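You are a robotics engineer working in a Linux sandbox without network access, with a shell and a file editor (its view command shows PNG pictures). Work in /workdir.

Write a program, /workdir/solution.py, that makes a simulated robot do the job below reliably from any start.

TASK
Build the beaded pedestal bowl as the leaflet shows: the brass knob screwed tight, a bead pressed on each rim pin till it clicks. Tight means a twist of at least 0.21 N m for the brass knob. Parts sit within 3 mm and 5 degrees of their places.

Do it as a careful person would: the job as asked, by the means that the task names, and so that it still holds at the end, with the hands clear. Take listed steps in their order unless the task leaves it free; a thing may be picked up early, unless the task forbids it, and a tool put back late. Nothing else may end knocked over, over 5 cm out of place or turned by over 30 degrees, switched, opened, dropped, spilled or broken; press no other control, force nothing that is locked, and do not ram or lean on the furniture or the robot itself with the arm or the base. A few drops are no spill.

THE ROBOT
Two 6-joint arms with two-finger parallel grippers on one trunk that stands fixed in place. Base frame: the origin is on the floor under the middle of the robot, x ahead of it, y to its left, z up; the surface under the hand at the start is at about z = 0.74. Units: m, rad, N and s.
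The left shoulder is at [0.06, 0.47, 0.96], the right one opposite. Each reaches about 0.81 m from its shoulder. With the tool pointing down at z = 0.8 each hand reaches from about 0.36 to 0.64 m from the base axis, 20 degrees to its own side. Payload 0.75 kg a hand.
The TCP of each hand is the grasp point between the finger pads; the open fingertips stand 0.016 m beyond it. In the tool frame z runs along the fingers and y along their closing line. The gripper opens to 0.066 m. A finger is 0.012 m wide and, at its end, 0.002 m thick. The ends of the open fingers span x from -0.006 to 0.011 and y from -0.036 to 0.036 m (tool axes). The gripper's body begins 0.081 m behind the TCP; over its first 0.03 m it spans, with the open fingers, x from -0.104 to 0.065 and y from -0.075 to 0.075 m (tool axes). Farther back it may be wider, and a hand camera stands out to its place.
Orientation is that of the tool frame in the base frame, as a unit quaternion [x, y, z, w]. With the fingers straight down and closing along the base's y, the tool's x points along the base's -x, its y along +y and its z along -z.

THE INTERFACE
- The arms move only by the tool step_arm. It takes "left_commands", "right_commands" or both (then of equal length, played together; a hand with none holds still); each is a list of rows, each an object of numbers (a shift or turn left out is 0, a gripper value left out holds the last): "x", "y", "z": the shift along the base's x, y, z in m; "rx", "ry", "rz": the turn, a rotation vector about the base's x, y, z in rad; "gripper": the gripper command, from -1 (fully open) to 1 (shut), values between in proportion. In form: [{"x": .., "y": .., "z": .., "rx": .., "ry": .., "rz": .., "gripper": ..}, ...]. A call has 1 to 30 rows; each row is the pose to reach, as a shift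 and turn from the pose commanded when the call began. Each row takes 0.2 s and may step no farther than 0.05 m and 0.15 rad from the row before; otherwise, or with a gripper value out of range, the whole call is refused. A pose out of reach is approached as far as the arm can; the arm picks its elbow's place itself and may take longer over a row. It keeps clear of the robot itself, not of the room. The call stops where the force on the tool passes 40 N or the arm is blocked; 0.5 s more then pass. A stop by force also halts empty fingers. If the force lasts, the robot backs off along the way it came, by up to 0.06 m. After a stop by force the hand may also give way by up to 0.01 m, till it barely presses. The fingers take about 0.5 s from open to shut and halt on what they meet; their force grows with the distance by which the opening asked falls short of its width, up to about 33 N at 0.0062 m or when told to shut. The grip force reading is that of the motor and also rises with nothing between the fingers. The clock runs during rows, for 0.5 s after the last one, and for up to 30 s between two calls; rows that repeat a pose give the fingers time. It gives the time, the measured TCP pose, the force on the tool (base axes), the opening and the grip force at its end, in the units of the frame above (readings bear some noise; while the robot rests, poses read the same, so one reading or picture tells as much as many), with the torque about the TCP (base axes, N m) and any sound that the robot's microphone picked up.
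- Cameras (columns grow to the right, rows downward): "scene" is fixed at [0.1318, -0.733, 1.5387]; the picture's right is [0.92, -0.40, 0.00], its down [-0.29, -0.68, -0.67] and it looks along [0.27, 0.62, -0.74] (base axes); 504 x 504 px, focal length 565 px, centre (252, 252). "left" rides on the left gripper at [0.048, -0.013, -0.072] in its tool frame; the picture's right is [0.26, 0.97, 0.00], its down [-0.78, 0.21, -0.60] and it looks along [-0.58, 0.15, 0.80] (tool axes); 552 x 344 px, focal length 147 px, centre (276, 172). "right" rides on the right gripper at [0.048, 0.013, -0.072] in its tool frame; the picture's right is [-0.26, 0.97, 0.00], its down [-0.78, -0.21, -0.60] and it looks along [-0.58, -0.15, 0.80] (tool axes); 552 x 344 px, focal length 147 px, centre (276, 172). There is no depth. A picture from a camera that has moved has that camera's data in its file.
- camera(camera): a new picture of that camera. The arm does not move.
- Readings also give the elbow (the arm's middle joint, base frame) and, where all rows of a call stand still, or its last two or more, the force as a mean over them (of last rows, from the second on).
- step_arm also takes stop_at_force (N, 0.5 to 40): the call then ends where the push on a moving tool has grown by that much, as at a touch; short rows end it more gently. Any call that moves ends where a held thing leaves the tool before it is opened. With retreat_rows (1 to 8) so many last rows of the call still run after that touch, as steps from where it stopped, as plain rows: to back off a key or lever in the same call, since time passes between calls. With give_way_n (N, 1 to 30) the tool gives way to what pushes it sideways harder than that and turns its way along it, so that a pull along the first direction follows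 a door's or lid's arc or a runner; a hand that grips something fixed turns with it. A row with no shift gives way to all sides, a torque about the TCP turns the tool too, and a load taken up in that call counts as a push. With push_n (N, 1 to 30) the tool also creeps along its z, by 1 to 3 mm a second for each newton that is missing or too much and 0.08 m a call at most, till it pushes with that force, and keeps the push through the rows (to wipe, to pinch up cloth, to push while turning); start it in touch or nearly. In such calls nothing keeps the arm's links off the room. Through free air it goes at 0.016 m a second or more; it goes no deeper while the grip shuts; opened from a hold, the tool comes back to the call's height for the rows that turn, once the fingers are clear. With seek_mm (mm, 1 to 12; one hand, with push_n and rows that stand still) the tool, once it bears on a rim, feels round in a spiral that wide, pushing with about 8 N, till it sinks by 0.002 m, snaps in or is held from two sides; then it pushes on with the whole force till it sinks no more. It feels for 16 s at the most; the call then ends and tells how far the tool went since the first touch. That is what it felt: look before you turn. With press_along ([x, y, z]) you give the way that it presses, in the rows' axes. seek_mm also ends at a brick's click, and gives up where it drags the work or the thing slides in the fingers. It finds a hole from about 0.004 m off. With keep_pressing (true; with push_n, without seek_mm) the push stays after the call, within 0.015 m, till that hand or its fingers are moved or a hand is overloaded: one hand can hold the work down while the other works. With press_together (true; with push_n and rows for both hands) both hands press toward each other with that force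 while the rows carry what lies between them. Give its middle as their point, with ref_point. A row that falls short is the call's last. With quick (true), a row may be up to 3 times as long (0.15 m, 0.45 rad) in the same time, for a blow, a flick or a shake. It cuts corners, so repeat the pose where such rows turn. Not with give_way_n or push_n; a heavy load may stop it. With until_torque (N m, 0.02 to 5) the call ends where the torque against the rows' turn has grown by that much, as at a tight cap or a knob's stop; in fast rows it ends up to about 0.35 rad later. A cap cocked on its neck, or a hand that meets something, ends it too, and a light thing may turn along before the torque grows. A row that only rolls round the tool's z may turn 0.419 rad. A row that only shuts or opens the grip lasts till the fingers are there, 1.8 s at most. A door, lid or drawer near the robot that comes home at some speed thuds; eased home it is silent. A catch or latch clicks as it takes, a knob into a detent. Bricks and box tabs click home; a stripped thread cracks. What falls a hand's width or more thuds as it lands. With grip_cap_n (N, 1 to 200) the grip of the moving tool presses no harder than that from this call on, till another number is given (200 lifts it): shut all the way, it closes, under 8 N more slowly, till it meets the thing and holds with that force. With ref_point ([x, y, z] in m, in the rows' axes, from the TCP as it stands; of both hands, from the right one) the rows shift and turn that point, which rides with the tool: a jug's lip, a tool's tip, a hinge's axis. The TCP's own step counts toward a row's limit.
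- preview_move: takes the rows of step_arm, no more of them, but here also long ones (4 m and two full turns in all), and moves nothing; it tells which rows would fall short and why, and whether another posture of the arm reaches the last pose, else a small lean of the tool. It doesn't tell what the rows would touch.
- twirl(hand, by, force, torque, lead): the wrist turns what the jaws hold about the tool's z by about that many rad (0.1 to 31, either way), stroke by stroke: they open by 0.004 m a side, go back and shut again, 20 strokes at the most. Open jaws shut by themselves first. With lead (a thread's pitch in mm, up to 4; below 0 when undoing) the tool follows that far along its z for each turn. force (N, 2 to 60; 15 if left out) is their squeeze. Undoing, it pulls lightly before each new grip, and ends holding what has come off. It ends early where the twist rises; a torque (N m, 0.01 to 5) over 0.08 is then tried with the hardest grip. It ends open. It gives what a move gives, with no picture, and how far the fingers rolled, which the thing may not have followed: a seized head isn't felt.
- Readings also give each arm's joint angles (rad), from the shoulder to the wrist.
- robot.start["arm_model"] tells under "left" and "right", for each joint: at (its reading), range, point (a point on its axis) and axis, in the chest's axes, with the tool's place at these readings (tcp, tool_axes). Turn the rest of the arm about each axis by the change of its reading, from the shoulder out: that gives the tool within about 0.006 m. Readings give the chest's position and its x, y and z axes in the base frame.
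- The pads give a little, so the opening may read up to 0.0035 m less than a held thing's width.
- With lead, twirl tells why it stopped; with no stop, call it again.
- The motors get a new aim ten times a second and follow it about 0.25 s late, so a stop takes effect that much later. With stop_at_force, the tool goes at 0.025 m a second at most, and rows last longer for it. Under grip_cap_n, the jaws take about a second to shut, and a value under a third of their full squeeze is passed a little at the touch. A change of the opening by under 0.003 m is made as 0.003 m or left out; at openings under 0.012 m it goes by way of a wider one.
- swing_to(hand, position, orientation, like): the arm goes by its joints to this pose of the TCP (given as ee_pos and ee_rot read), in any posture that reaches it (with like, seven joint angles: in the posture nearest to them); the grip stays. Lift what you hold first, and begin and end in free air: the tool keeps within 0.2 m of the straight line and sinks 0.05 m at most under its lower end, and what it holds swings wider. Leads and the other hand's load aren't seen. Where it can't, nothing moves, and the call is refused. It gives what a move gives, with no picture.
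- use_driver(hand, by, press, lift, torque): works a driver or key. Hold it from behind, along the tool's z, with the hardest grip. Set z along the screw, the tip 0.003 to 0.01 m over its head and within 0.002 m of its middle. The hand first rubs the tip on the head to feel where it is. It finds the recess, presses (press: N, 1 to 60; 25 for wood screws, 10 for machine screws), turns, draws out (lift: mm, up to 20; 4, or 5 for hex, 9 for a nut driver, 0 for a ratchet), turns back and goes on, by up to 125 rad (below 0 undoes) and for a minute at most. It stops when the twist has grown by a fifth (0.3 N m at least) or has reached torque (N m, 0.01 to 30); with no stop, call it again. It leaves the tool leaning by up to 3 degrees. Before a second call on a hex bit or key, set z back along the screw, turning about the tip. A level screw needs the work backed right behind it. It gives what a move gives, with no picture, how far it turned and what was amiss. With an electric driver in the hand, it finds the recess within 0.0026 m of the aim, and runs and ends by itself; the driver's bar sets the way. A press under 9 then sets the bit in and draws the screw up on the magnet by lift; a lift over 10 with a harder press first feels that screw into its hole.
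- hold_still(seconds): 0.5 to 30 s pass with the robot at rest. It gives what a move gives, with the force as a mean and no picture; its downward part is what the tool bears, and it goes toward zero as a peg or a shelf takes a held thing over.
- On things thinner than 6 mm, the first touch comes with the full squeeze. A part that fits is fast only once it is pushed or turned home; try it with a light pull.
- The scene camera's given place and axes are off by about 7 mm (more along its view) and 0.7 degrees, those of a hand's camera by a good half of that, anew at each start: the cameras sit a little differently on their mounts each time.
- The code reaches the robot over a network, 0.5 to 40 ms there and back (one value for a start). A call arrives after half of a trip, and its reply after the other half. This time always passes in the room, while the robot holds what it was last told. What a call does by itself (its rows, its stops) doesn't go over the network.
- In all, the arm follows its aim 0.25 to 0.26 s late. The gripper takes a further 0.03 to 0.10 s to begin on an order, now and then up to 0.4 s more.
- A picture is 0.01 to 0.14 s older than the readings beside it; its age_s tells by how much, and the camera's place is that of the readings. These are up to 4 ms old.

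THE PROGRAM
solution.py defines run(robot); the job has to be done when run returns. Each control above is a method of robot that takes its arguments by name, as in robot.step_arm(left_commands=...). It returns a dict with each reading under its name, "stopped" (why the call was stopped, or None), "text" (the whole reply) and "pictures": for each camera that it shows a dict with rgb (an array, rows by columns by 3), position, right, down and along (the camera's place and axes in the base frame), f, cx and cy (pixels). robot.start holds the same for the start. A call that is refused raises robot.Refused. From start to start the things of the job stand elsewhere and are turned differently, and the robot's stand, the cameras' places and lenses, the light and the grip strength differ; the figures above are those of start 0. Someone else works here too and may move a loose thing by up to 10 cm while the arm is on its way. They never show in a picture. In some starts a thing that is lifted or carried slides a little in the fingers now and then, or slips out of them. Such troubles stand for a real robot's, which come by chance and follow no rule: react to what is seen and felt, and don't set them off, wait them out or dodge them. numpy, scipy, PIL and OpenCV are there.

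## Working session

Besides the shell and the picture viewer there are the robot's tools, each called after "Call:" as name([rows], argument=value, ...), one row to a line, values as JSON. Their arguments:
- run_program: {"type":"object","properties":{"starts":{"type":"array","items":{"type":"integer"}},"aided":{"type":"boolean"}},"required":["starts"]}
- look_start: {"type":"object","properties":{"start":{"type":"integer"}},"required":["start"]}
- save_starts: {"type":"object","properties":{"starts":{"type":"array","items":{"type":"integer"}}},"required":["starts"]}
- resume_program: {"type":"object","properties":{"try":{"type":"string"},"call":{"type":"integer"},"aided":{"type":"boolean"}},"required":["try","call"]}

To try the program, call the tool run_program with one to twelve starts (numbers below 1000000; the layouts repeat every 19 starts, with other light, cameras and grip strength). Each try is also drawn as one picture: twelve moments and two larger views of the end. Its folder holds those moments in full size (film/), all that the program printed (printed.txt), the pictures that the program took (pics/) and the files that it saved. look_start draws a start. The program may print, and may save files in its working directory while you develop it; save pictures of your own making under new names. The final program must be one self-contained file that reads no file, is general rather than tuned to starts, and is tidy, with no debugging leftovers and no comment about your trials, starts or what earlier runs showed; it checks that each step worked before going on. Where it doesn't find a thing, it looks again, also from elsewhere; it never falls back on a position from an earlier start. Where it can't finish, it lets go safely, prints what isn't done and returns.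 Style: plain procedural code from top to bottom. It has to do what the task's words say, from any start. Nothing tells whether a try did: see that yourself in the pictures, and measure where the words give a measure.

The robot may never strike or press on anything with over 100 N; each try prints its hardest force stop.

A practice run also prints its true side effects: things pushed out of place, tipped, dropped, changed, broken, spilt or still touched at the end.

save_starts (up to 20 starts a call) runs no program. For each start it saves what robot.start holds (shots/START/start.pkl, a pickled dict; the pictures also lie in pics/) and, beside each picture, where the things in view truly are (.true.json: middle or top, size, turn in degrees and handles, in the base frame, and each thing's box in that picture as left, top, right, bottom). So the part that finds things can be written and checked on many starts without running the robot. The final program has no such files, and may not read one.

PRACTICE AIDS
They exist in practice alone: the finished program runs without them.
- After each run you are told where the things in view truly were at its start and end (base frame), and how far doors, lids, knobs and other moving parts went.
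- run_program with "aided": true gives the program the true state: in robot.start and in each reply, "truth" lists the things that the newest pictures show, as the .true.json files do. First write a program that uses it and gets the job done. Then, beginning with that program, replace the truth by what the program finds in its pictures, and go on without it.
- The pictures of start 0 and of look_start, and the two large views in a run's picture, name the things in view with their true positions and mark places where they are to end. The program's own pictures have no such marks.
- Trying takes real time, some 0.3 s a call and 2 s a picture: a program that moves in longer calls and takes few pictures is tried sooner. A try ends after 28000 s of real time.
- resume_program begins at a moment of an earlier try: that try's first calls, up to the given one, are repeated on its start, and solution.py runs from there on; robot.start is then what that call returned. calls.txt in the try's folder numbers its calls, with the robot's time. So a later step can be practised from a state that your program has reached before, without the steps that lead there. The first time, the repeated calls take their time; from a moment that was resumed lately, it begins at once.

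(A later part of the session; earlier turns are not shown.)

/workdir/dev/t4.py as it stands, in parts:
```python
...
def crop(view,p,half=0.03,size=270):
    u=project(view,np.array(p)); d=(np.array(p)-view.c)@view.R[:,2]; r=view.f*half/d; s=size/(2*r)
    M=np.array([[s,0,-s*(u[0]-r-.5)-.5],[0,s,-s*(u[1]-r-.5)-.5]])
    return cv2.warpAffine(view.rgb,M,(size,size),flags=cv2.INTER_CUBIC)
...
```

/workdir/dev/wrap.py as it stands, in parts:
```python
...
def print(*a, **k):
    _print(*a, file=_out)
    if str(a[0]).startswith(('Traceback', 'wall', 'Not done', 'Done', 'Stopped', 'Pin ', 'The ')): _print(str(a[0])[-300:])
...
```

Call:
run_program(starts=[700,701,702,703,704,705,706,707,708,709,710,711])

```text
start 700: the program ran to its end; ended at 1168 s after 748 calls; force stops 0; side effects: none; picture: runs/058_start700/film.png
truly, at the start (base frame, m): marble plinth middle [0.457, -0.158, 0.801], turned -90.0 degrees; flared foot middle [0.322, -0.032, 0.772], turned -90.0 degrees; wooden collar middle [0.307, -0.127, 0.759], turned -90.0 degrees; fluted dish middle [0.458, 0.097, 0.781], turned -90.0 degrees; brass knob middle [0.307, -0.207, 0.756], turned -90.0 degrees; rim bead middle [0.316, -0.297, 0.766], turned -90.0 degrees; rim bead middle [0.316, -0.349, 0.766], turned -90.0 degrees; rim bead middle [0.316, -0.401, 0.766], turned -90.0 degrees; rim bead middle [0.315, -0.453, 0.766], turned -90.0 degrees; rim bead middle [0.386, -0.297, 0.766], turned -90.0 degrees; rim bead middle [0.386, -0.349, 0.766], turned -90.0 degrees; rim bead middle [0.386, -0.401, 0.766], turned -90.0 degrees; rim bead middle [0.385, -0.453, 0.766], turned -90.0 degrees; rim bead middle [0.456, -0.298, 0.766], turned -90.0 degrees; rim bead middle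 [0.456, -0.35, 0.766], turned -90.0 degrees; rim bead middle [0.456, -0.402, 0.766], turned -90.0 degrees
truly, at the end (base frame, m): marble plinth middle [0.459, -0.161, 0.801], turned -92.0 degrees; flared foot middle [0.459, -0.16, 0.79], turned -92.0 degrees; wooden collar middle [0.458, -0.16, 0.829], turned -92.0 degrees; fluted dish middle [0.458, -0.16, 0.877], turned -92.0 degrees; brass knob middle [0.459, -0.161, 0.856], turned -67.0 degrees; rim bead middle [0.389, -0.197, 0.909], turned -92.0 degrees; rim bead middle [0.421, -0.09, 0.909], turned -149.0 degrees; rim bead middle [0.456, -0.239, 0.909], turned -91.0 degrees; rim bead middle [0.537, -0.162, 0.909], turned -156.0 degrees; rim bead middle [0.496, -0.229, 0.909], turned -80.0 degrees; rim bead middle [0.391, -0.118, 0.909], turned -123.0 degrees; rim bead middle [0.528, -0.122, 0.909], turned -106.0 degrees; rim bead middle [0.461, -0.081, 0.909], turned -139.0 degrees; rim bead middle [0.526, -0.201, 0.909], turned -135.0 degrees; rim bead middle [0.417, -0.227, 0.909], turned -34.0 degrees; rim bead middle [0.5, -0.093, 0.909], turned -179.0 degrees
Done.

start 701: the program ran to its end; ended at 1098 s after 698 calls; force stops 0; side effects: none; picture: runs/058_start701/film.png
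truly, at the start (base frame, m): marble plinth middle [0.453, -0.147, 0.801], turned -90.0 degrees; flared foot middle [0.318, -0.022, 0.772], turned -90.0 degrees; wooden collar middle [0.303, -0.117, 0.759], turned -90.0 degrees; fluted dish middle [0.453, 0.108, 0.781], turned -90.0 degrees; brass knob middle [0.303, -0.197, 0.756], turned -90.0 degrees; rim bead middle [0.313, -0.287, 0.766], turned -90.0 degrees; rim bead middle [0.313, -0.339, 0.766], turned -90.0 degrees; rim bead middle [0.313, -0.391, 0.766], turned -90.0 degrees; rim bead middle [0.313, -0.443, 0.766], turned -90.0 degrees; rim bead middle [0.383, -0.287, 0.766], turned -90.0 degrees; rim bead middle [0.383, -0.339, 0.766], turned -90.0 degrees; rim bead middle [0.383, -0.391, 0.766], turned -90.0 degrees; rim bead middle [0.383, -0.443, 0.766], turned -90.0 degrees; rim bead middle [0.453, -0.287, 0.766], turned -90.0 degrees; rim bead middle [0.453, -0.339, 0.766], turned -90.0 degrees; rim bead middle [0.453, -0.391, 0.766], turned -90.0 degrees
truly, at the end (base frame, m): marble plinth middle [0.451, -0.149, 0.801], turned -92.0 degrees; flared foot middle [0.451, -0.149, 0.79], turned -92.0 degrees; wooden collar middle [0.451, -0.149, 0.829], turned -93.0 degrees; fluted dish middle [0.451, -0.15, 0.877], turned -93.0 degrees; brass knob middle [0.451, -0.149, 0.856], turned -68.0 degrees; rim bead middle [0.381, -0.186, 0.909], turned -91.0 degrees; rim bead middle [0.415, -0.08, 0.909], turned 150.0 degrees; rim bead middle [0.448, -0.229, 0.909], turned -95.0 degrees; rim bead middle [0.53, -0.153, 0.909], turned -152.0 degrees; rim bead middle [0.488, -0.22, 0.909], turned -61.0 degrees; rim bead middle [0.385, -0.107, 0.909], turned -123.0 degrees; rim bead middle [0.521,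 -0.113, 0.909], turned -104.0 degrees; rim bead middle [0.455, -0.071, 0.909], turned -139.0 degrees; rim bead middle [0.518, -0.192, 0.909], turned -121.0 degrees; rim bead middle [0.409, -0.216, 0.909], turned -33.0 degrees; rim bead middle [0.494, -0.083, 0.909], turned 178.0 degrees
Done.

start 702: the program ran to its end; ended at 1053 s after 672 calls; force stops 0; side effects: none; picture: runs/058_start702/film.png
truly, at the start (base frame, m): marble plinth middle [0.453, -0.147, 0.801], turned -90.0 degrees; flared foot middle [0.318, -0.022, 0.772], turned -90.0 degrees; wooden collar middle [0.303, -0.117, 0.759], turned -90.0 degrees; fluted dish middle [0.453, 0.108, 0.781], turned -90.0 degrees; brass knob middle [0.303, -0.197, 0.756], turned -90.0 degrees; rim bead middle [0.313, -0.287, 0.766], turned -90.0 degrees; rim bead middle [0.313, -0.339, 0.766], turned -90.0 degrees; rim bead middle [0.313, -0.391, 0.766], turned -90.0 degrees; rim bead middle [0.313, -0.443, 0.766], turned -90.0 degrees; rim bead middle [0.383, -0.287, 0.766], turned -90.0 degrees; rim bead middle [0.383, -0.339, 0.766], turned -90.0 degrees; rim bead middle [0.383, -0.391, 0.766], turned -90.0 degrees; rim bead middle [0.383, -0.443, 0.766], turned -90.0 degrees; rim bead middle [0.453, -0.287, 0.766], turned -90.0 degrees; rim bead middle [0.453, -0.339, 0.766], turned -90.0 degrees; rim bead middle [0.453, -0.391, 0.766], turned -90.0 degrees
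truly, at the end (base frame, m): marble plinth middle [0.451, -0.149, 0.801], turned -91.0 degrees; flared foot middle [0.451, -0.148, 0.79], turned -91.0 degrees; wooden collar middle [0.451, -0.148, 0.829], turned -91.0 degrees; fluted dish middle [0.452, -0.148, 0.877], turned -91.0 degrees; brass knob middle [0.451, -0.149, 0.856], turned -66.0 degrees; rim bead middle [0.383, -0.187, 0.909], turned -92.0 degrees; rim bead middle [0.414, -0.079, 0.909], turned -148.0 degrees; rim bead middle [0.451, -0.227, 0.909], turned -90.0 degrees; rim bead middle [0.531, -0.15, 0.909], turned -149.0 degrees; rim bead middle [0.49, -0.218, 0.909], turned -76.0 degrees; rim bead middle [0.384, -0.108, 0.909], turned -121.0 degrees; rim bead middle [0.521, -0.11, 0.909], turned -118.0 degrees; rim bead middle [0.453, -0.069, 0.909], turned -137.0 degrees; rim bead middle [0.52, -0.189, 0.909], turned -137.0 degrees; rim bead middle [0.411, -0.216, 0.909], turned -30.0 degrees; rim bead middle [0.493, -0.081, 0.909], turned 170.0 degrees
Done.

start 703: the program ran to its end; ended at 1046 s after 665 calls; force stops 0; side effects: none; picture: runs/058_start703/film.png
truly, at the start (base frame, m): marble plinth middle [0.453, -0.147, 0.801], turned -90.0 degrees; flared foot middle [0.318, -0.022, 0.772], turned -90.0 degrees; wooden collar middle [0.303, -0.117, 0.759], turned -90.0 degrees; fluted dish middle [0.453, 0.108, 0.781], turned -90.0 degrees; brass knob middle [0.303, -0.197, 0.756], turned -90.0 degrees; rim bead middle [0.313, -0.287, 0.766], turned -90.0 degrees; rim bead middle [0.313, -0.339, 0.766], turned -90.0 degrees; rim bead middle [0.313, -0.391, 0.766], turned -90.0 degrees; rim bead middle [0.313, -0.443, 0.766], turned -90.0 degrees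; rim bead middle [0.383, -0.287, 0.766], turned -90.0 degrees; rim bead middle [0.383, -0.339, 0.766], turned -90.0 degrees; rim bead middle [0.383, -0.391, 0.766], turned -90.0 degrees; rim bead middle [0.383, -0.443, 0.766], turned -90.0 degrees; rim bead middle [0.453, -0.287, 0.766], turned -90.0 degrees; rim bead middle [0.453, -0.339, 0.766], turned -90.0 degrees; rim bead middle [0.453, -0.391, 0.766], turned -90.0 degrees
truly, at the end (base frame, m): marble plinth middle [0.452, -0.15, 0.801], turned -89.0 degrees; flared foot middle [0.452, -0.15, 0.79], turned -90.0 degrees; wooden collar middle [0.452, -0.15, 0.829], turned -89.0 degrees; fluted dish middle [0.452, -0.151, 0.877], turned -90.0 degrees; brass knob middle [0.452, -0.15, 0.856], turned -66.0 degrees; rim bead middle [0.383, -0.19, 0.909], turned -91.0 degrees; rim bead middle [0.412, -0.082, 0.909], turned -148.0 degrees; rim bead middle [0.452, -0.23, 0.909], turned -91.0 degrees; rim bead middle [0.531, -0.15, 0.909], turned -163.0 degrees; rim bead middle [0.491, -0.219, 0.909], turned -60.0 degrees; rim bead middle [0.383, -0.111, 0.909], turned -105.0 degrees; rim bead middle [0.52, -0.111, 0.909], turned -102.0 degrees; rim bead middle [0.451, -0.072, 0.909], turned -133.0 degrees; rim bead middle [0.52, -0.19, 0.909], turned -132.0 degrees; rim bead middle [0.412, -0.219, 0.909], turned -29.0 degrees; rim bead middle [0.491, -0.082, 0.909], turned -179.0 degrees
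Done.

start 704: the program ran to its end; ended at 1011 s after 649 calls; force stops 0; side effects: none; picture: runs/058_start704/film.png
truly, at the start (base frame, m): marble plinth middle [0.453, -0.147, 0.801], turned -90.0 degrees; flared foot middle [0.318, -0.022, 0.772], turned -90.0 degrees; wooden collar middle [0.303, -0.117, 0.759], turned -90.0 degrees; fluted dish middle [0.453, 0.108, 0.781], turned -90.0 degrees; brass knob middle [0.303, -0.197, 0.756], turned -90.0 degrees; rim bead middle [0.313, -0.287, 0.766], turned -90.0 degrees; rim bead middle [0.313, -0.339, 0.766], turned -90.0 degrees; rim bead middle [0.313, -0.391, 0.766], turned -90.0 degrees; rim bead middle [0.313, -0.443, 0.766], turned -90.0 degrees; rim bead middle [0.383, -0.287, 0.766], turned -90.0 degrees; rim bead middle [0.383, -0.339, 0.766], turned -90.0 degrees; rim bead middle [0.383, -0.391, 0.766], turned -90.0 degrees; rim bead middle [0.383, -0.443, 0.766], turned -90.0 degrees; rim bead middle [0.453, -0.287, 0.766], turned -90.0 degrees; rim bead middle [0.453, -0.339, 0.766], turned -90.0 degrees; rim bead middle [0.453, -0.391, 0.766], turned -90.0 degrees
truly, at the end (base frame, m): marble plinth middle [0.45, -0.148, 0.801], turned -89.0 degrees; flared foot middle [0.45, -0.149, 0.79], turned -89.0 degrees; wooden collar middle [0.45, -0.148, 0.829], turned -89.0 degrees; fluted dish middle [0.451, -0.149, 0.877], turned -91.0 degrees; brass knob middle [0.45, -0.148, 0.856], turned -65.0 degrees; rim bead middle [0.382, -0.187, 0.909], turned -90.0 degrees; rim bead middle [0.412, -0.08, 0.909], turned -151.0 degrees; rim bead middle [0.45, -0.228, 0.909], turned -91.0 degrees; rim bead middle [0.53, -0.15, 0.909], turned 136.0 degrees; rim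 bead middle [0.489, -0.218, 0.909], turned 164.0 degrees; rim bead middle [0.383, -0.108, 0.909], turned -106.0 degrees; rim bead middle [0.519, -0.11, 0.909], turned -103.0 degrees; rim bead middle [0.451, -0.07, 0.909], turned -150.0 degrees; rim bead middle [0.519, -0.189, 0.909], turned -121.0 degrees; rim bead middle [0.491, -0.081, 0.909], turned 179.0 degrees; rim bead middle [0.372, -0.148, 0.909], turned -90.0 degrees
Done.

start 705: the program ran to its end; ended at 1364 s after 843 calls; force stops 0; side effects: none; picture: runs/058_start705/film.png
truly, at the start (base frame, m): marble plinth middle [0.453, -0.147, 0.801], turned -90.0 degrees; flared foot middle [0.318, -0.022, 0.772], turned -90.0 degrees; wooden collar middle [0.303, -0.117, 0.759], turned -90.0 degrees; fluted dish middle [0.453, 0.108, 0.781], turned -90.0 degrees; brass knob middle [0.303, -0.197, 0.756], turned -90.0 degrees; rim bead middle [0.313, -0.287, 0.766], turned -90.0 degrees; rim bead middle [0.313, -0.339, 0.766], turned -90.0 degrees; rim bead middle [0.313, -0.391, 0.766], turned -90.0 degrees; rim bead middle [0.313, -0.443, 0.766], turned -90.0 degrees; rim bead middle [0.383, -0.287, 0.766], turned -90.0 degrees; rim bead middle [0.383, -0.339, 0.766], turned -90.0 degrees; rim bead middle [0.383, -0.391, 0.766], turned -90.0 degrees; rim bead middle [0.383, -0.443, 0.766], turned -90.0 degrees; rim bead middle [0.453, -0.287, 0.766], turned -90.0 degrees; rim bead middle [0.453, -0.339, 0.766], turned -90.0 degrees; rim bead middle [0.453, -0.391, 0.766], turned -90.0 degrees
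truly, at the end (base frame, m): marble plinth middle [0.451, -0.147, 0.801], turned -93.0 degrees; flared foot middle [0.45, -0.147, 0.79], turned -93.0 degrees; wooden collar middle [0.451, -0.147, 0.829], turned -93.0 degrees; fluted dish middle [0.45, -0.147, 0.877], turned -94.0 degrees; brass knob middle [0.451, -0.147, 0.856], turned -68.0 degrees; rim bead middle [0.372, -0.142, 0.909], turned -90.0 degrees; rim bead middle [0.456, -0.068, 0.909], turned 165.0 degrees; rim bead middle [0.407, -0.212, 0.909], turned -90.0 degrees; rim bead middle [0.516, -0.191, 0.909], turned -139.0 degrees; rim bead middle [0.445, -0.226, 0.909], turned -91.0 degrees; rim bead middle [0.416, -0.076, 0.909], turned -166.0 degrees; rim bead middle [0.529, -0.152, 0.909], turned -119.0 degrees; rim bead middle [0.494, -0.081, 0.909], turned 116.0 degrees; rim bead middle [0.38, -0.182, 0.909], turned -47.0 degrees; rim bead middle [0.521, -0.112, 0.909], turned -90.0 degrees; rim bead middle [0.385, -0.103, 0.909], turned -88.0 degrees
Done.

start 706: the program ran to its end; ended at 1027 s after 664 calls; force stops 0; side effects: none; picture: runs/058_start706/film.png
truly, at the start (base frame, m): marble plinth middle [0.449, -0.132, 0.801], turned -88.0 degrees; flared foot middle [0.31, -0.011, 0.772], turned -88.0 degrees; wooden collar middle [0.298, -0.106, 0.759], turned -88.0 degrees; fluted dish middle [0.441, 0.123, 0.781], turned -88.0 degrees; brass knob middle [0.3, -0.186, 0.756], turned -88.0 degrees; rim bead middle [0.313, -0.276, 0.766], turned -88.0 degrees; rim bead middle [0.314, -0.328, 0.766], turned -88.0 degrees; rim bead middle [0.316, -0.38, 0.766], turned -88.0 degrees; rim bead middle [0.317, -0.432, 0.766], turned -88.0 degrees;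 rim bead middle [0.383, -0.274, 0.766], turned -88.0 degrees; rim bead middle [0.384, -0.326, 0.766], turned -88.0 degrees; rim bead middle [0.386, -0.378, 0.766], turned -88.0 degrees; rim bead middle [0.387, -0.43, 0.766], turned -88.0 degrees; rim bead middle [0.453, -0.272, 0.766], turned -88.0 degrees; rim bead middle [0.454, -0.324, 0.766], turned -88.0 degrees; rim bead middle [0.456, -0.376, 0.766], turned -88.0 degrees
truly, at the end (base frame, m): marble plinth middle [0.446, -0.134, 0.801], turned -91.0 degrees; flared foot middle [0.445, -0.134, 0.79], turned -90.0 degrees; wooden collar middle [0.446, -0.133, 0.829], turned -92.0 degrees; fluted dish middle [0.445, -0.133, 0.877], turned -91.0 degrees; brass knob middle [0.446, -0.134, 0.856], turned -65.0 degrees; rim bead middle [0.376, -0.171, 0.909], turned -91.0 degrees; rim bead middle [0.407, -0.064, 0.909], turned 136.0 degrees; rim bead middle [0.443, -0.212, 0.909], turned -88.0 degrees; rim bead middle [0.524, -0.135, 0.909], turned -167.0 degrees; rim bead middle [0.483, -0.203, 0.909], turned -74.0 degrees; rim bead middle [0.378, -0.092, 0.909], turned -117.0 degrees; rim bead middle [0.515, -0.095, 0.909], turned -117.0 degrees; rim bead middle [0.447, -0.054, 0.909], turned -133.0 degrees; rim bead middle [0.513, -0.174, 0.909], turned -135.0 degrees; rim bead middle [0.404, -0.201, 0.909], turned -43.0 degrees; rim bead middle [0.486, -0.066, 0.909], turned 167.0 degrees
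Done.

start 707: the program ran to its end; ended at 1041 s after 652 calls; force stops 0; side effects: none; picture: runs/058_start707/film.png
truly, at the start (base frame, m): marble plinth middle [0.453, -0.16, 0.801], turned -89.0 degrees; flared foot middle [0.316, -0.037, 0.772], turned -89.0 degrees; wooden collar middle [0.303, -0.132, 0.759], turned -89.0 degrees; fluted dish middle [0.449, 0.095, 0.781], turned -89.0 degrees; brass knob middle [0.304, -0.212, 0.756], turned -89.0 degrees; rim bead middle [0.315, -0.302, 0.766], turned -89.0 degrees; rim bead middle [0.316, -0.354, 0.766], turned -89.0 degrees; rim bead middle [0.317, -0.406, 0.766], turned -89.0 degrees; rim bead middle [0.318, -0.458, 0.766], turned -89.0 degrees; rim bead middle [0.385, -0.301, 0.766], turned -89.0 degrees; rim bead middle [0.386, -0.353, 0.766], turned -89.0 degrees; rim bead middle [0.387, -0.405, 0.766], turned -89.0 degrees; rim bead middle [0.388, -0.457, 0.766], turned -89.0 degrees; rim bead middle [0.455, -0.3, 0.766], turned -89.0 degrees; rim bead middle [0.456, -0.352, 0.766], turned -89.0 degrees; rim bead middle [0.457, -0.404, 0.766], turned -89.0 degrees
truly, at the end (base frame, m): marble plinth middle [0.451, -0.161, 0.801], turned -90.0 degrees; flared foot middle [0.45, -0.161, 0.79], turned -90.0 degrees; wooden collar middle [0.451, -0.161, 0.829], turned -92.0 degrees; fluted dish middle [0.451, -0.161, 0.877], turned -92.0 degrees; brass knob middle [0.451, -0.161, 0.856], turned -66.0 degrees; rim bead middle [0.381, -0.198, 0.909], turned -90.0 degrees; rim bead middle [0.414, -0.091, 0.909], turned -134.0 degrees; rim bead middle [0.447, -0.24, 0.909], turned -87.0 degrees; rim bead middle [0.53, -0.164, 0.909], turned -149.0 degrees;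 rim bead middle [0.487, -0.231, 0.909], turned -46.0 degrees; rim bead middle [0.384, -0.119, 0.909], turned -121.0 degrees; rim bead middle [0.521, -0.125, 0.909], turned -107.0 degrees; rim bead middle [0.454, -0.082, 0.909], turned -151.0 degrees; rim bead middle [0.517, -0.203, 0.909], turned -105.0 degrees; rim bead middle [0.408, -0.228, 0.909], turned -13.0 degrees; rim bead middle [0.493, -0.094, 0.909], turned 180.0 degrees
Done.

start 708: the program ran to its end; ended at 1040 s after 665 calls; force stops 0; side effects: none; picture: runs/058_start708/film.png
truly, at the start (base frame, m): marble plinth middle [0.453, -0.147, 0.801], turned -90.0 degrees; flared foot middle [0.318, -0.022, 0.772], turned -90.0 degrees; wooden collar middle [0.303, -0.117, 0.759], turned -90.0 degrees; fluted dish middle [0.453, 0.108, 0.781], turned -90.0 degrees; brass knob middle [0.303, -0.197, 0.756], turned -90.0 degrees; rim bead middle [0.313, -0.287, 0.766], turned -90.0 degrees; rim bead middle [0.313, -0.339, 0.766], turned -90.0 degrees; rim bead middle [0.313, -0.391, 0.766], turned -90.0 degrees; rim bead middle [0.313, -0.443, 0.766], turned -90.0 degrees; rim bead middle [0.383, -0.287, 0.766], turned -90.0 degrees; rim bead middle [0.383, -0.339, 0.766], turned -90.0 degrees; rim bead middle [0.383, -0.391, 0.766], turned -90.0 degrees; rim bead middle [0.383, -0.443, 0.766], turned -90.0 degrees; rim bead middle [0.453, -0.287, 0.766], turned -90.0 degrees; rim bead middle [0.453, -0.339, 0.766], turned -90.0 degrees; rim bead middle [0.453, -0.391, 0.766], turned -90.0 degrees
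truly, at the end (base frame, m): marble plinth middle [0.451, -0.149, 0.801], turned -92.0 degrees; flared foot middle [0.451, -0.148, 0.79], turned -92.0 degrees; wooden collar middle [0.45, -0.149, 0.829], turned -92.0 degrees; fluted dish middle [0.45, -0.149, 0.877], turned -93.0 degrees; brass knob middle [0.451, -0.149, 0.856], turned -67.0 degrees; rim bead middle [0.38, -0.185, 0.909], turned -92.0 degrees; rim bead middle [0.414, -0.079, 0.909], turned 148.0 degrees; rim bead middle [0.447, -0.228, 0.909], turned -93.0 degrees; rim bead middle [0.529, -0.153, 0.909], turned -169.0 degrees; rim bead middle [0.487, -0.22, 0.909], turned -59.0 degrees; rim bead middle [0.384, -0.107, 0.909], turned -121.0 degrees; rim bead middle [0.521, -0.113, 0.909], turned -105.0 degrees; rim bead middle [0.454, -0.07, 0.909], turned -123.0 degrees; rim bead middle [0.517, -0.192, 0.909], turned -134.0 degrees; rim bead middle [0.408, -0.216, 0.909], turned -32.0 degrees; rim bead middle [0.493, -0.083, 0.909], turned 179.0 degrees
Done.

start 709: the program ran to its end; ended at 1060 s after 673 calls; force stops 0; side effects: none; picture: runs/058_start709/film.png
truly, at the start (base frame, m): marble plinth middle [0.453, -0.147, 0.801], turned -90.0 degrees; flared foot middle [0.318, -0.022, 0.772], turned -90.0 degrees; wooden collar middle [0.303, -0.117, 0.759], turned -90.0 degrees; fluted dish middle [0.453, 0.108, 0.781], turned -90.0 degrees; brass knob middle [0.303, -0.197, 0.756], turned -90.0 degrees; rim bead middle [0.313, -0.287, 0.766], turned -90.0 degrees; rim bead middle [0.313, -0.339, 0.766], turned -90.0 degrees; rim bead middle [0.313, -0.391, 0.766], turned -90.0 degrees; rim bead middle [0.313, -0.443, 0.766], turned -90.0 degrees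; rim bead middle [0.383, -0.287, 0.766], turned -90.0 degrees; rim bead middle [0.383, -0.339, 0.766], turned -90.0 degrees; rim bead middle [0.383, -0.391, 0.766], turned -90.0 degrees; rim bead middle [0.383, -0.443, 0.766], turned -90.0 degrees; rim bead middle [0.453, -0.287, 0.766], turned -90.0 degrees; rim bead middle [0.453, -0.339, 0.766], turned -90.0 degrees; rim bead middle [0.453, -0.391, 0.766], turned -90.0 degrees
truly, at the end (base frame, m): marble plinth middle [0.451, -0.15, 0.801], turned -92.0 degrees; flared foot middle [0.451, -0.15, 0.79], turned -92.0 degrees; wooden collar middle [0.451, -0.15, 0.829], turned -92.0 degrees; fluted dish middle [0.452, -0.15, 0.877], turned -92.0 degrees; brass knob middle [0.451, -0.15, 0.856], turned -68.0 degrees; rim bead middle [0.382, -0.187, 0.909], turned -91.0 degrees; rim bead middle [0.415, -0.08, 0.909], turned 150.0 degrees; rim bead middle [0.448, -0.229, 0.909], turned -87.0 degrees; rim bead middle [0.531, -0.154, 0.909], turned -151.0 degrees; rim bead middle [0.488, -0.22, 0.909], turned -76.0 degrees; rim bead middle [0.385, -0.108, 0.909], turned -117.0 degrees; rim bead middle [0.522, -0.114, 0.909], turned -105.0 degrees; rim bead middle [0.455, -0.071, 0.909], turned -136.0 degrees; rim bead middle [0.518, -0.193, 0.909], turned -121.0 degrees; rim bead middle [0.409, -0.217, 0.909], turned -32.0 degrees; rim bead middle [0.494, -0.084, 0.909], turned 178.0 degrees
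Done.

start 710: the program ran to its end; ended at 1123 s after 729 calls; force stops 0; side effects: none; picture: runs/058_start710/film.png
truly, at the start (base frame, m): marble plinth middle [0.456, -0.136, 0.801], turned -90.0 degrees; flared foot middle [0.321, -0.012, 0.772], turned -90.0 degrees; wooden collar middle [0.306, -0.107, 0.759], turned -90.0 degrees; fluted dish middle [0.455, 0.119, 0.781], turned -90.0 degrees; brass knob middle [0.307, -0.187, 0.756], turned -90.0 degrees; rim bead middle [0.317, -0.277, 0.766], turned -90.0 degrees; rim bead middle [0.317, -0.329, 0.766], turned -90.0 degrees; rim bead middle [0.317, -0.381, 0.766], turned -90.0 degrees; rim bead middle [0.318, -0.433, 0.766], turned -90.0 degrees; rim bead middle [0.387, -0.276, 0.766], turned -90.0 degrees; rim bead middle [0.387, -0.328, 0.766], turned -90.0 degrees; rim bead middle [0.387, -0.38, 0.766], turned -90.0 degrees; rim bead middle [0.388, -0.432, 0.766], turned -90.0 degrees; rim bead middle [0.457, -0.276, 0.766], turned -90.0 degrees; rim bead middle [0.457, -0.328, 0.766], turned -90.0 degrees; rim bead middle [0.457, -0.38, 0.766], turned -90.0 degrees
truly, at the end (base frame, m): marble plinth middle [0.457, -0.139, 0.801], turned -86.0 degrees; flared foot middle [0.457, -0.138, 0.79], turned -85.0 degrees; wooden collar middle [0.457, -0.139, 0.829], turned -86.0 degrees; fluted dish middle [0.457, -0.139, 0.877], turned -88.0 degrees; brass knob middle [0.457, -0.139, 0.856], turned -63.0 degrees; rim bead middle [0.39, -0.182, 0.909], turned -90.0 degrees; rim bead middle [0.414, -0.073, 0.909], turned 153.0 degrees; rim bead middle [0.46, -0.218, 0.909], turned -90.0 degrees; rim bead middle [0.535, -0.136, 0.909], turned -164.0 degrees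; rim bead middle [0.499, -0.206, 0.909], turned 168.0 degrees; rim bead middle [0.387, -0.103, 0.909], turned -119.0 degrees; rim bead middle [0.523, -0.097, 0.909], turned -96.0 degrees; rim bead middle [0.453, -0.061, 0.909], turned -149.0 degrees; rim bead middle [0.527, -0.176, 0.909], turned -106.0 degrees; rim bead middle [0.378, -0.143, 0.909], turned -89.0 degrees; bowl project board middle [0.406, -0.136, 0.751], turned -90.0 degrees
Done.

start 711: the program ran to its end; ended at 1030 s after 657 calls; force stops 0; side effects: none; picture: runs/058_start711/film.png
truly, at the start (base frame, m): marble plinth middle [0.444, -0.169, 0.801], turned -87.0 degrees; flared foot middle [0.303, -0.051, 0.772], turned -87.0 degrees; wooden collar middle [0.293, -0.146, 0.759], turned -87.0 degrees; fluted dish middle [0.432, 0.086, 0.781], turned -87.0 degrees; brass knob middle [0.296, -0.226, 0.756], turned -87.0 degrees; rim bead middle [0.311, -0.316, 0.766], turned -87.0 degrees; rim bead middle [0.313, -0.367, 0.766], turned -87.0 degrees; rim bead middle [0.316, -0.419, 0.766], turned -87.0 degrees; rim bead middle [0.318, -0.471, 0.766], turned -87.0 degrees; rim bead middle [0.381, -0.312, 0.766], turned -87.0 degrees; rim bead middle [0.383, -0.364, 0.766], turned -87.0 degrees; rim bead middle [0.386, -0.416, 0.766], turned -87.0 degrees; rim bead middle [0.388, -0.468, 0.766], turned -87.0 degrees; rim bead middle [0.451, -0.309, 0.766], turned -87.0 degrees; rim bead middle [0.453, -0.361, 0.766], turned -87.0 degrees; rim bead middle [0.456, -0.413, 0.766], turned -87.0 degrees
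truly, at the end (base frame, m): marble plinth middle [0.442, -0.171, 0.801], turned -88.0 degrees; flared foot middle [0.442, -0.171, 0.79], turned -88.0 degrees; wooden collar middle [0.442, -0.171, 0.829], turned -89.0 degrees; fluted dish middle [0.442, -0.171, 0.877], turned -89.0 degrees; brass knob middle [0.442, -0.171, 0.856], turned -78.0 degrees; rim bead middle [0.374, -0.212, 0.909], turned -87.0 degrees; rim bead middle [0.401, -0.104, 0.909], turned 153.0 degrees; rim bead middle [0.443, -0.25, 0.909], turned -89.0 degrees; rim bead middle [0.521, -0.17, 0.909], turned -148.0 degrees; rim bead middle [0.483, -0.239, 0.909], turned -59.0 degrees; rim bead middle [0.373, -0.133, 0.909], turned -104.0 degrees; rim bead middle [0.51, -0.131, 0.909], turned -88.0 degrees; rim bead middle [0.44, -0.092, 0.909], turned -111.0 degrees; rim bead middle [0.511, -0.21, 0.909], turned -119.0 degrees; rim bead middle [0.404, -0.24, 0.909], turned -30.0 degrees; rim bead middle [0.48, -0.102, 0.909], turned -164.0 degrees
Done.
```

```bash
cd /workdir && cmp solution.py dev/final058.txt; for s in 700 701 702 703 704 705 706 707 708 709 710 711; do d=runs/058_start$s; echo "$s pics=$(ls $d/pics/*.png | wc -l) printed=$(cat $d/printed.txt | tr '\n' '|') hold_still=$(grep -c hold_still $d/calls.txt)"; done; python dev/t51.py 058; python - <<'E'
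import numpy as np
for s in range(700,712):
    d='/workdir/runs/058_start%d'%s
    t=[float(l.split()[1]) for l in open(d+'/calls.txt') if 'camera' in l]
    print(s,len(t),np.histogram(t,np.arange(0,1401,50))[0])
from PIL import Image, ImageDraw
import glob
S=Image.new('RGB',(4*480,3*420))
for i,s in enumerate(range(700,712)):
    f=sorted(glob.glob('/workdir/runs/058_start%d/film/*.png'%s))[-1]
    t=Image.open(f).convert('RGB').crop((290,140,450,280)).resize((480,420),Image.LANCZOS); ImageDraw.Draw(t).text((4,4),str(s),fill=(255,0,0)); S.paste(t,((i%4)*480,(i//4)*420))
S.save('/workdir/dev/end058.png')
E
```

```text
700 pics=154 printed=Done.| hold_still=0
701 pics=157 printed=Done.| hold_still=0
702 pics=142 printed=Done.| hold_still=0
703 pics=147 printed=Done.| hold_still=0
704 pics=142 printed=Done.| hold_still=0
705 pics=194 printed=Done.| hold_still=0
706 pics=154 printed=Done.| hold_still=0
707 pics=142 printed=Done.| hold_still=0
708 pics=142 printed=Done.| hold_still=0
709 pics=142 printed=Done.| hold_still=0
710 pics=155 printed=Done.| hold_still=0
711 pics=142 printed=Done.| hold_still=0
058_start700 sinks 13 retried after pics [645]
058_start701 sinks 12 retried after pics [326]
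058_start702 sinks 12 retried after pics []
058_start703 sinks 13 retried after pics [694]
058_start704 sinks 12 retried after pics []
058_start705 sinks 15 retried after pics [360, 414, 467]
058_start706 sinks 12 retried after pics [335]
058_start707 sinks 12 retried after pics []
058_start708 sinks 11 retried after pics []
058_start709 sinks 12 retried after pics []
058_start710 sinks 13 retried after pics [348]
058_start711 sinks 12 retried after pics []
700 151 [12 11 12  8  7  0  0  0  0  0  1  7  8  8  6 10  8  7  7  7  8 11 11  2
  0  0  0  0]
701 154 [12 15  7  9  0  0  0  0  8  9  6  8  8  8 10  6  8  7  8  8  9  8  0  0
  0  0  0  0]
702 139 [12 11 11  8  1  0  0  0  0  8  7  8  9 10  6  7  7  4  8 11 11  0  0  0
  0  0  0  0]
703 144 [12 10 12  8  1  0  0  0  0  7  9  8  8 10  6  8  8  8  8 11 10  0  0  0
  0  0  0  0]
704 139 [12 12 10  8  1  0  0  0  6  5  8 10 10  9  7  8  8  7  8 10  0  0  0  0
  0  0  0  0]
705 191 [12 15 10  8  5  0  0  0  0  8  8  6 10  6  9  8  6  8  8 10  8  8  6  8
  7  8  8  1]
706 151 [12 12 13  8  5  0  0  0  3 11  7  7  9 10  8  8  6  8 11  8  5  0  0  0
  0  0  0  0]
707 139 [12 14  8  8  1  0  0  0  2  8  7  7 11  8  7  7  7  8  8  9  7  0  0  0
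  0  0  0  0]
708 139 [12  9 13  8  1  0  0  0  2  8  6  8  8  8  8  8  7  8  9 10  6  0  0  0
  0  0  0  0]
709 139 [12 11 11  8  1  0  0  0  0  8  8  8  8  8  8  8  7  7  7 11  8  0  0  0
  0  0  0  0]
710 152 [12 13 12  7  7  0  0  0  0  2 11  8  8  8 10  6  8  7  8  8  7  8  2  0
  0  0  0  0]
711 139 [12 11 11  8  1  0  0  0  2  7  7  8  8 11  5  8  8  8  8 11  5  0  0  0
  0  0  0  0]
```

View /workdir/dev/end058.png

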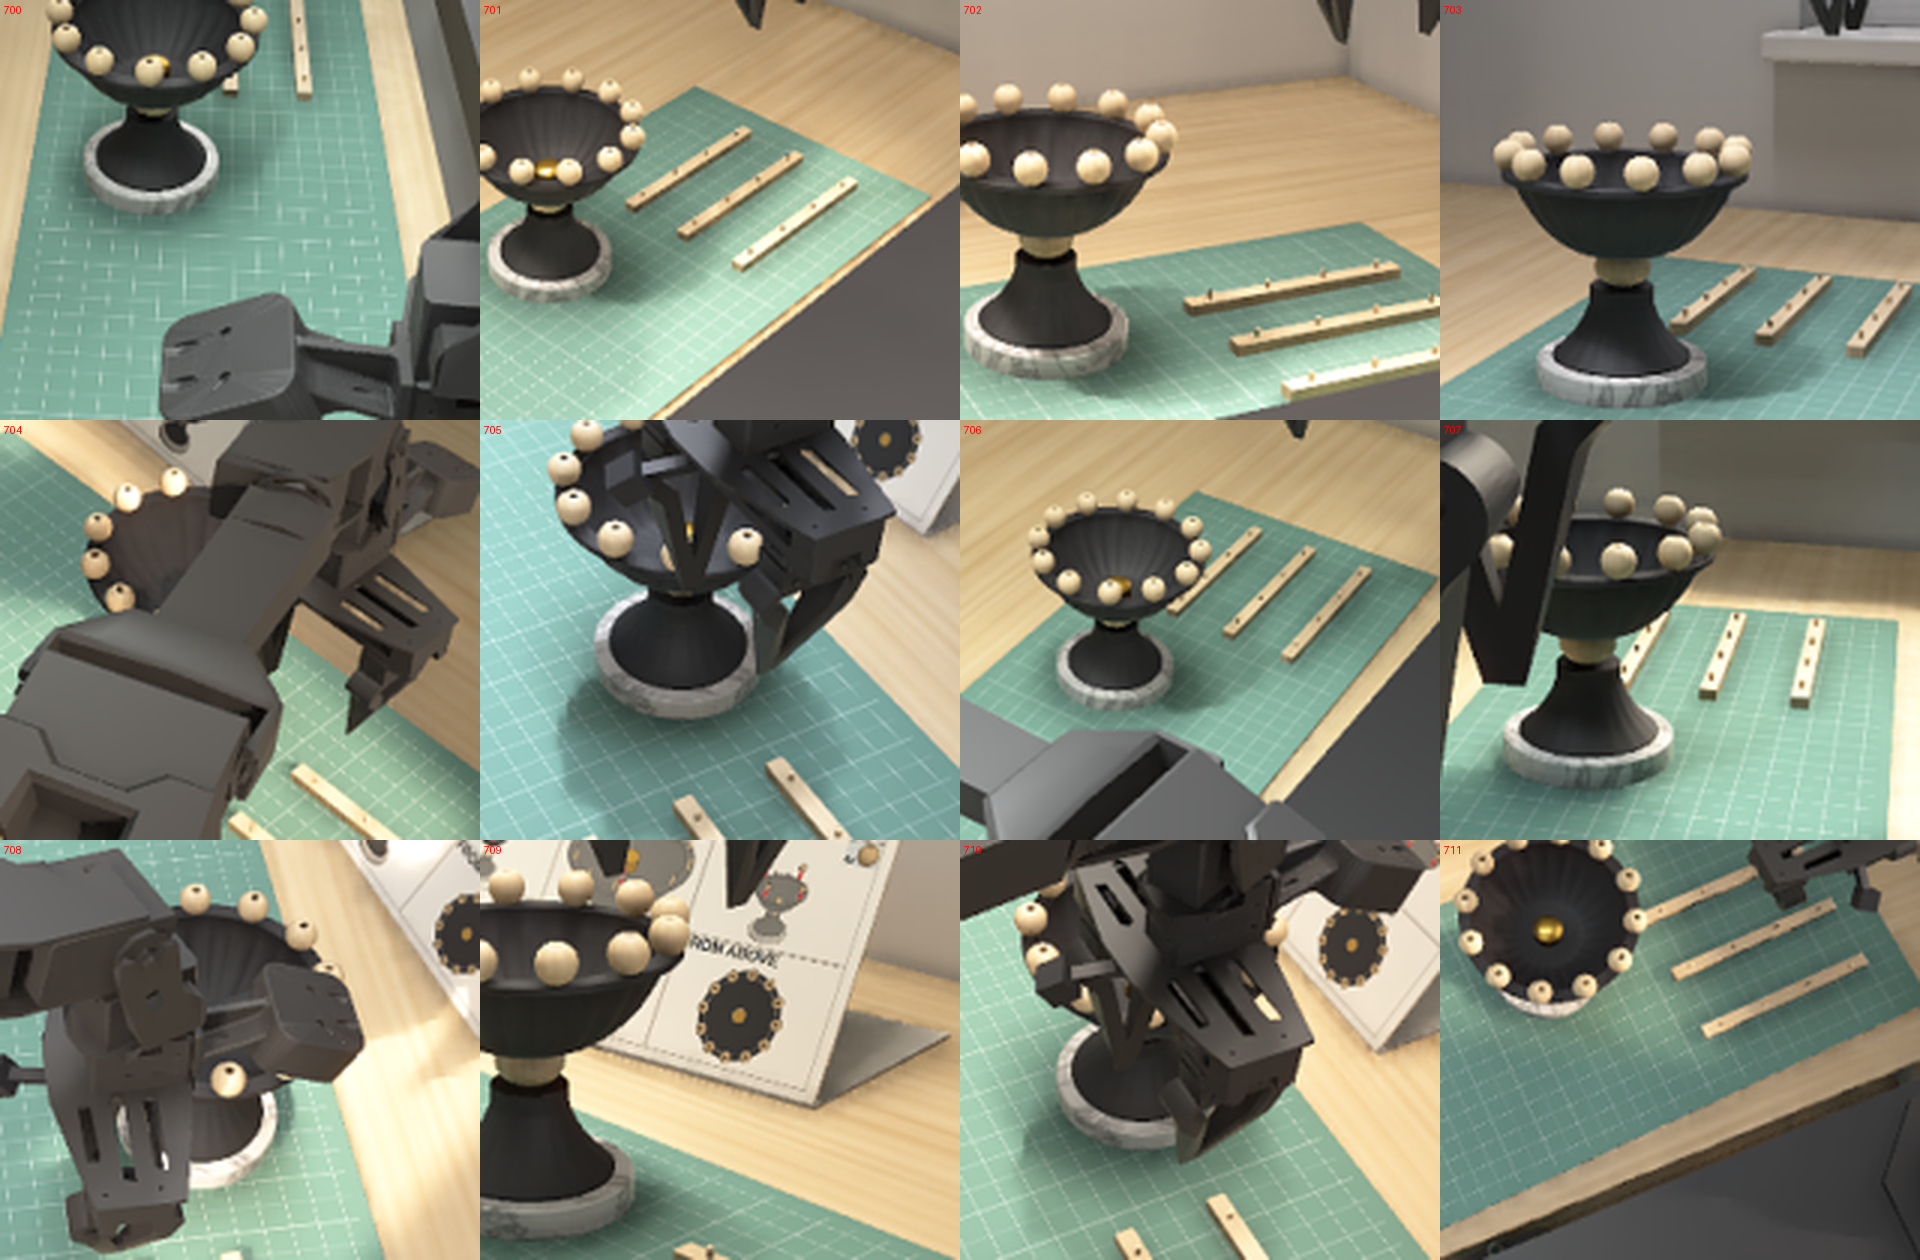

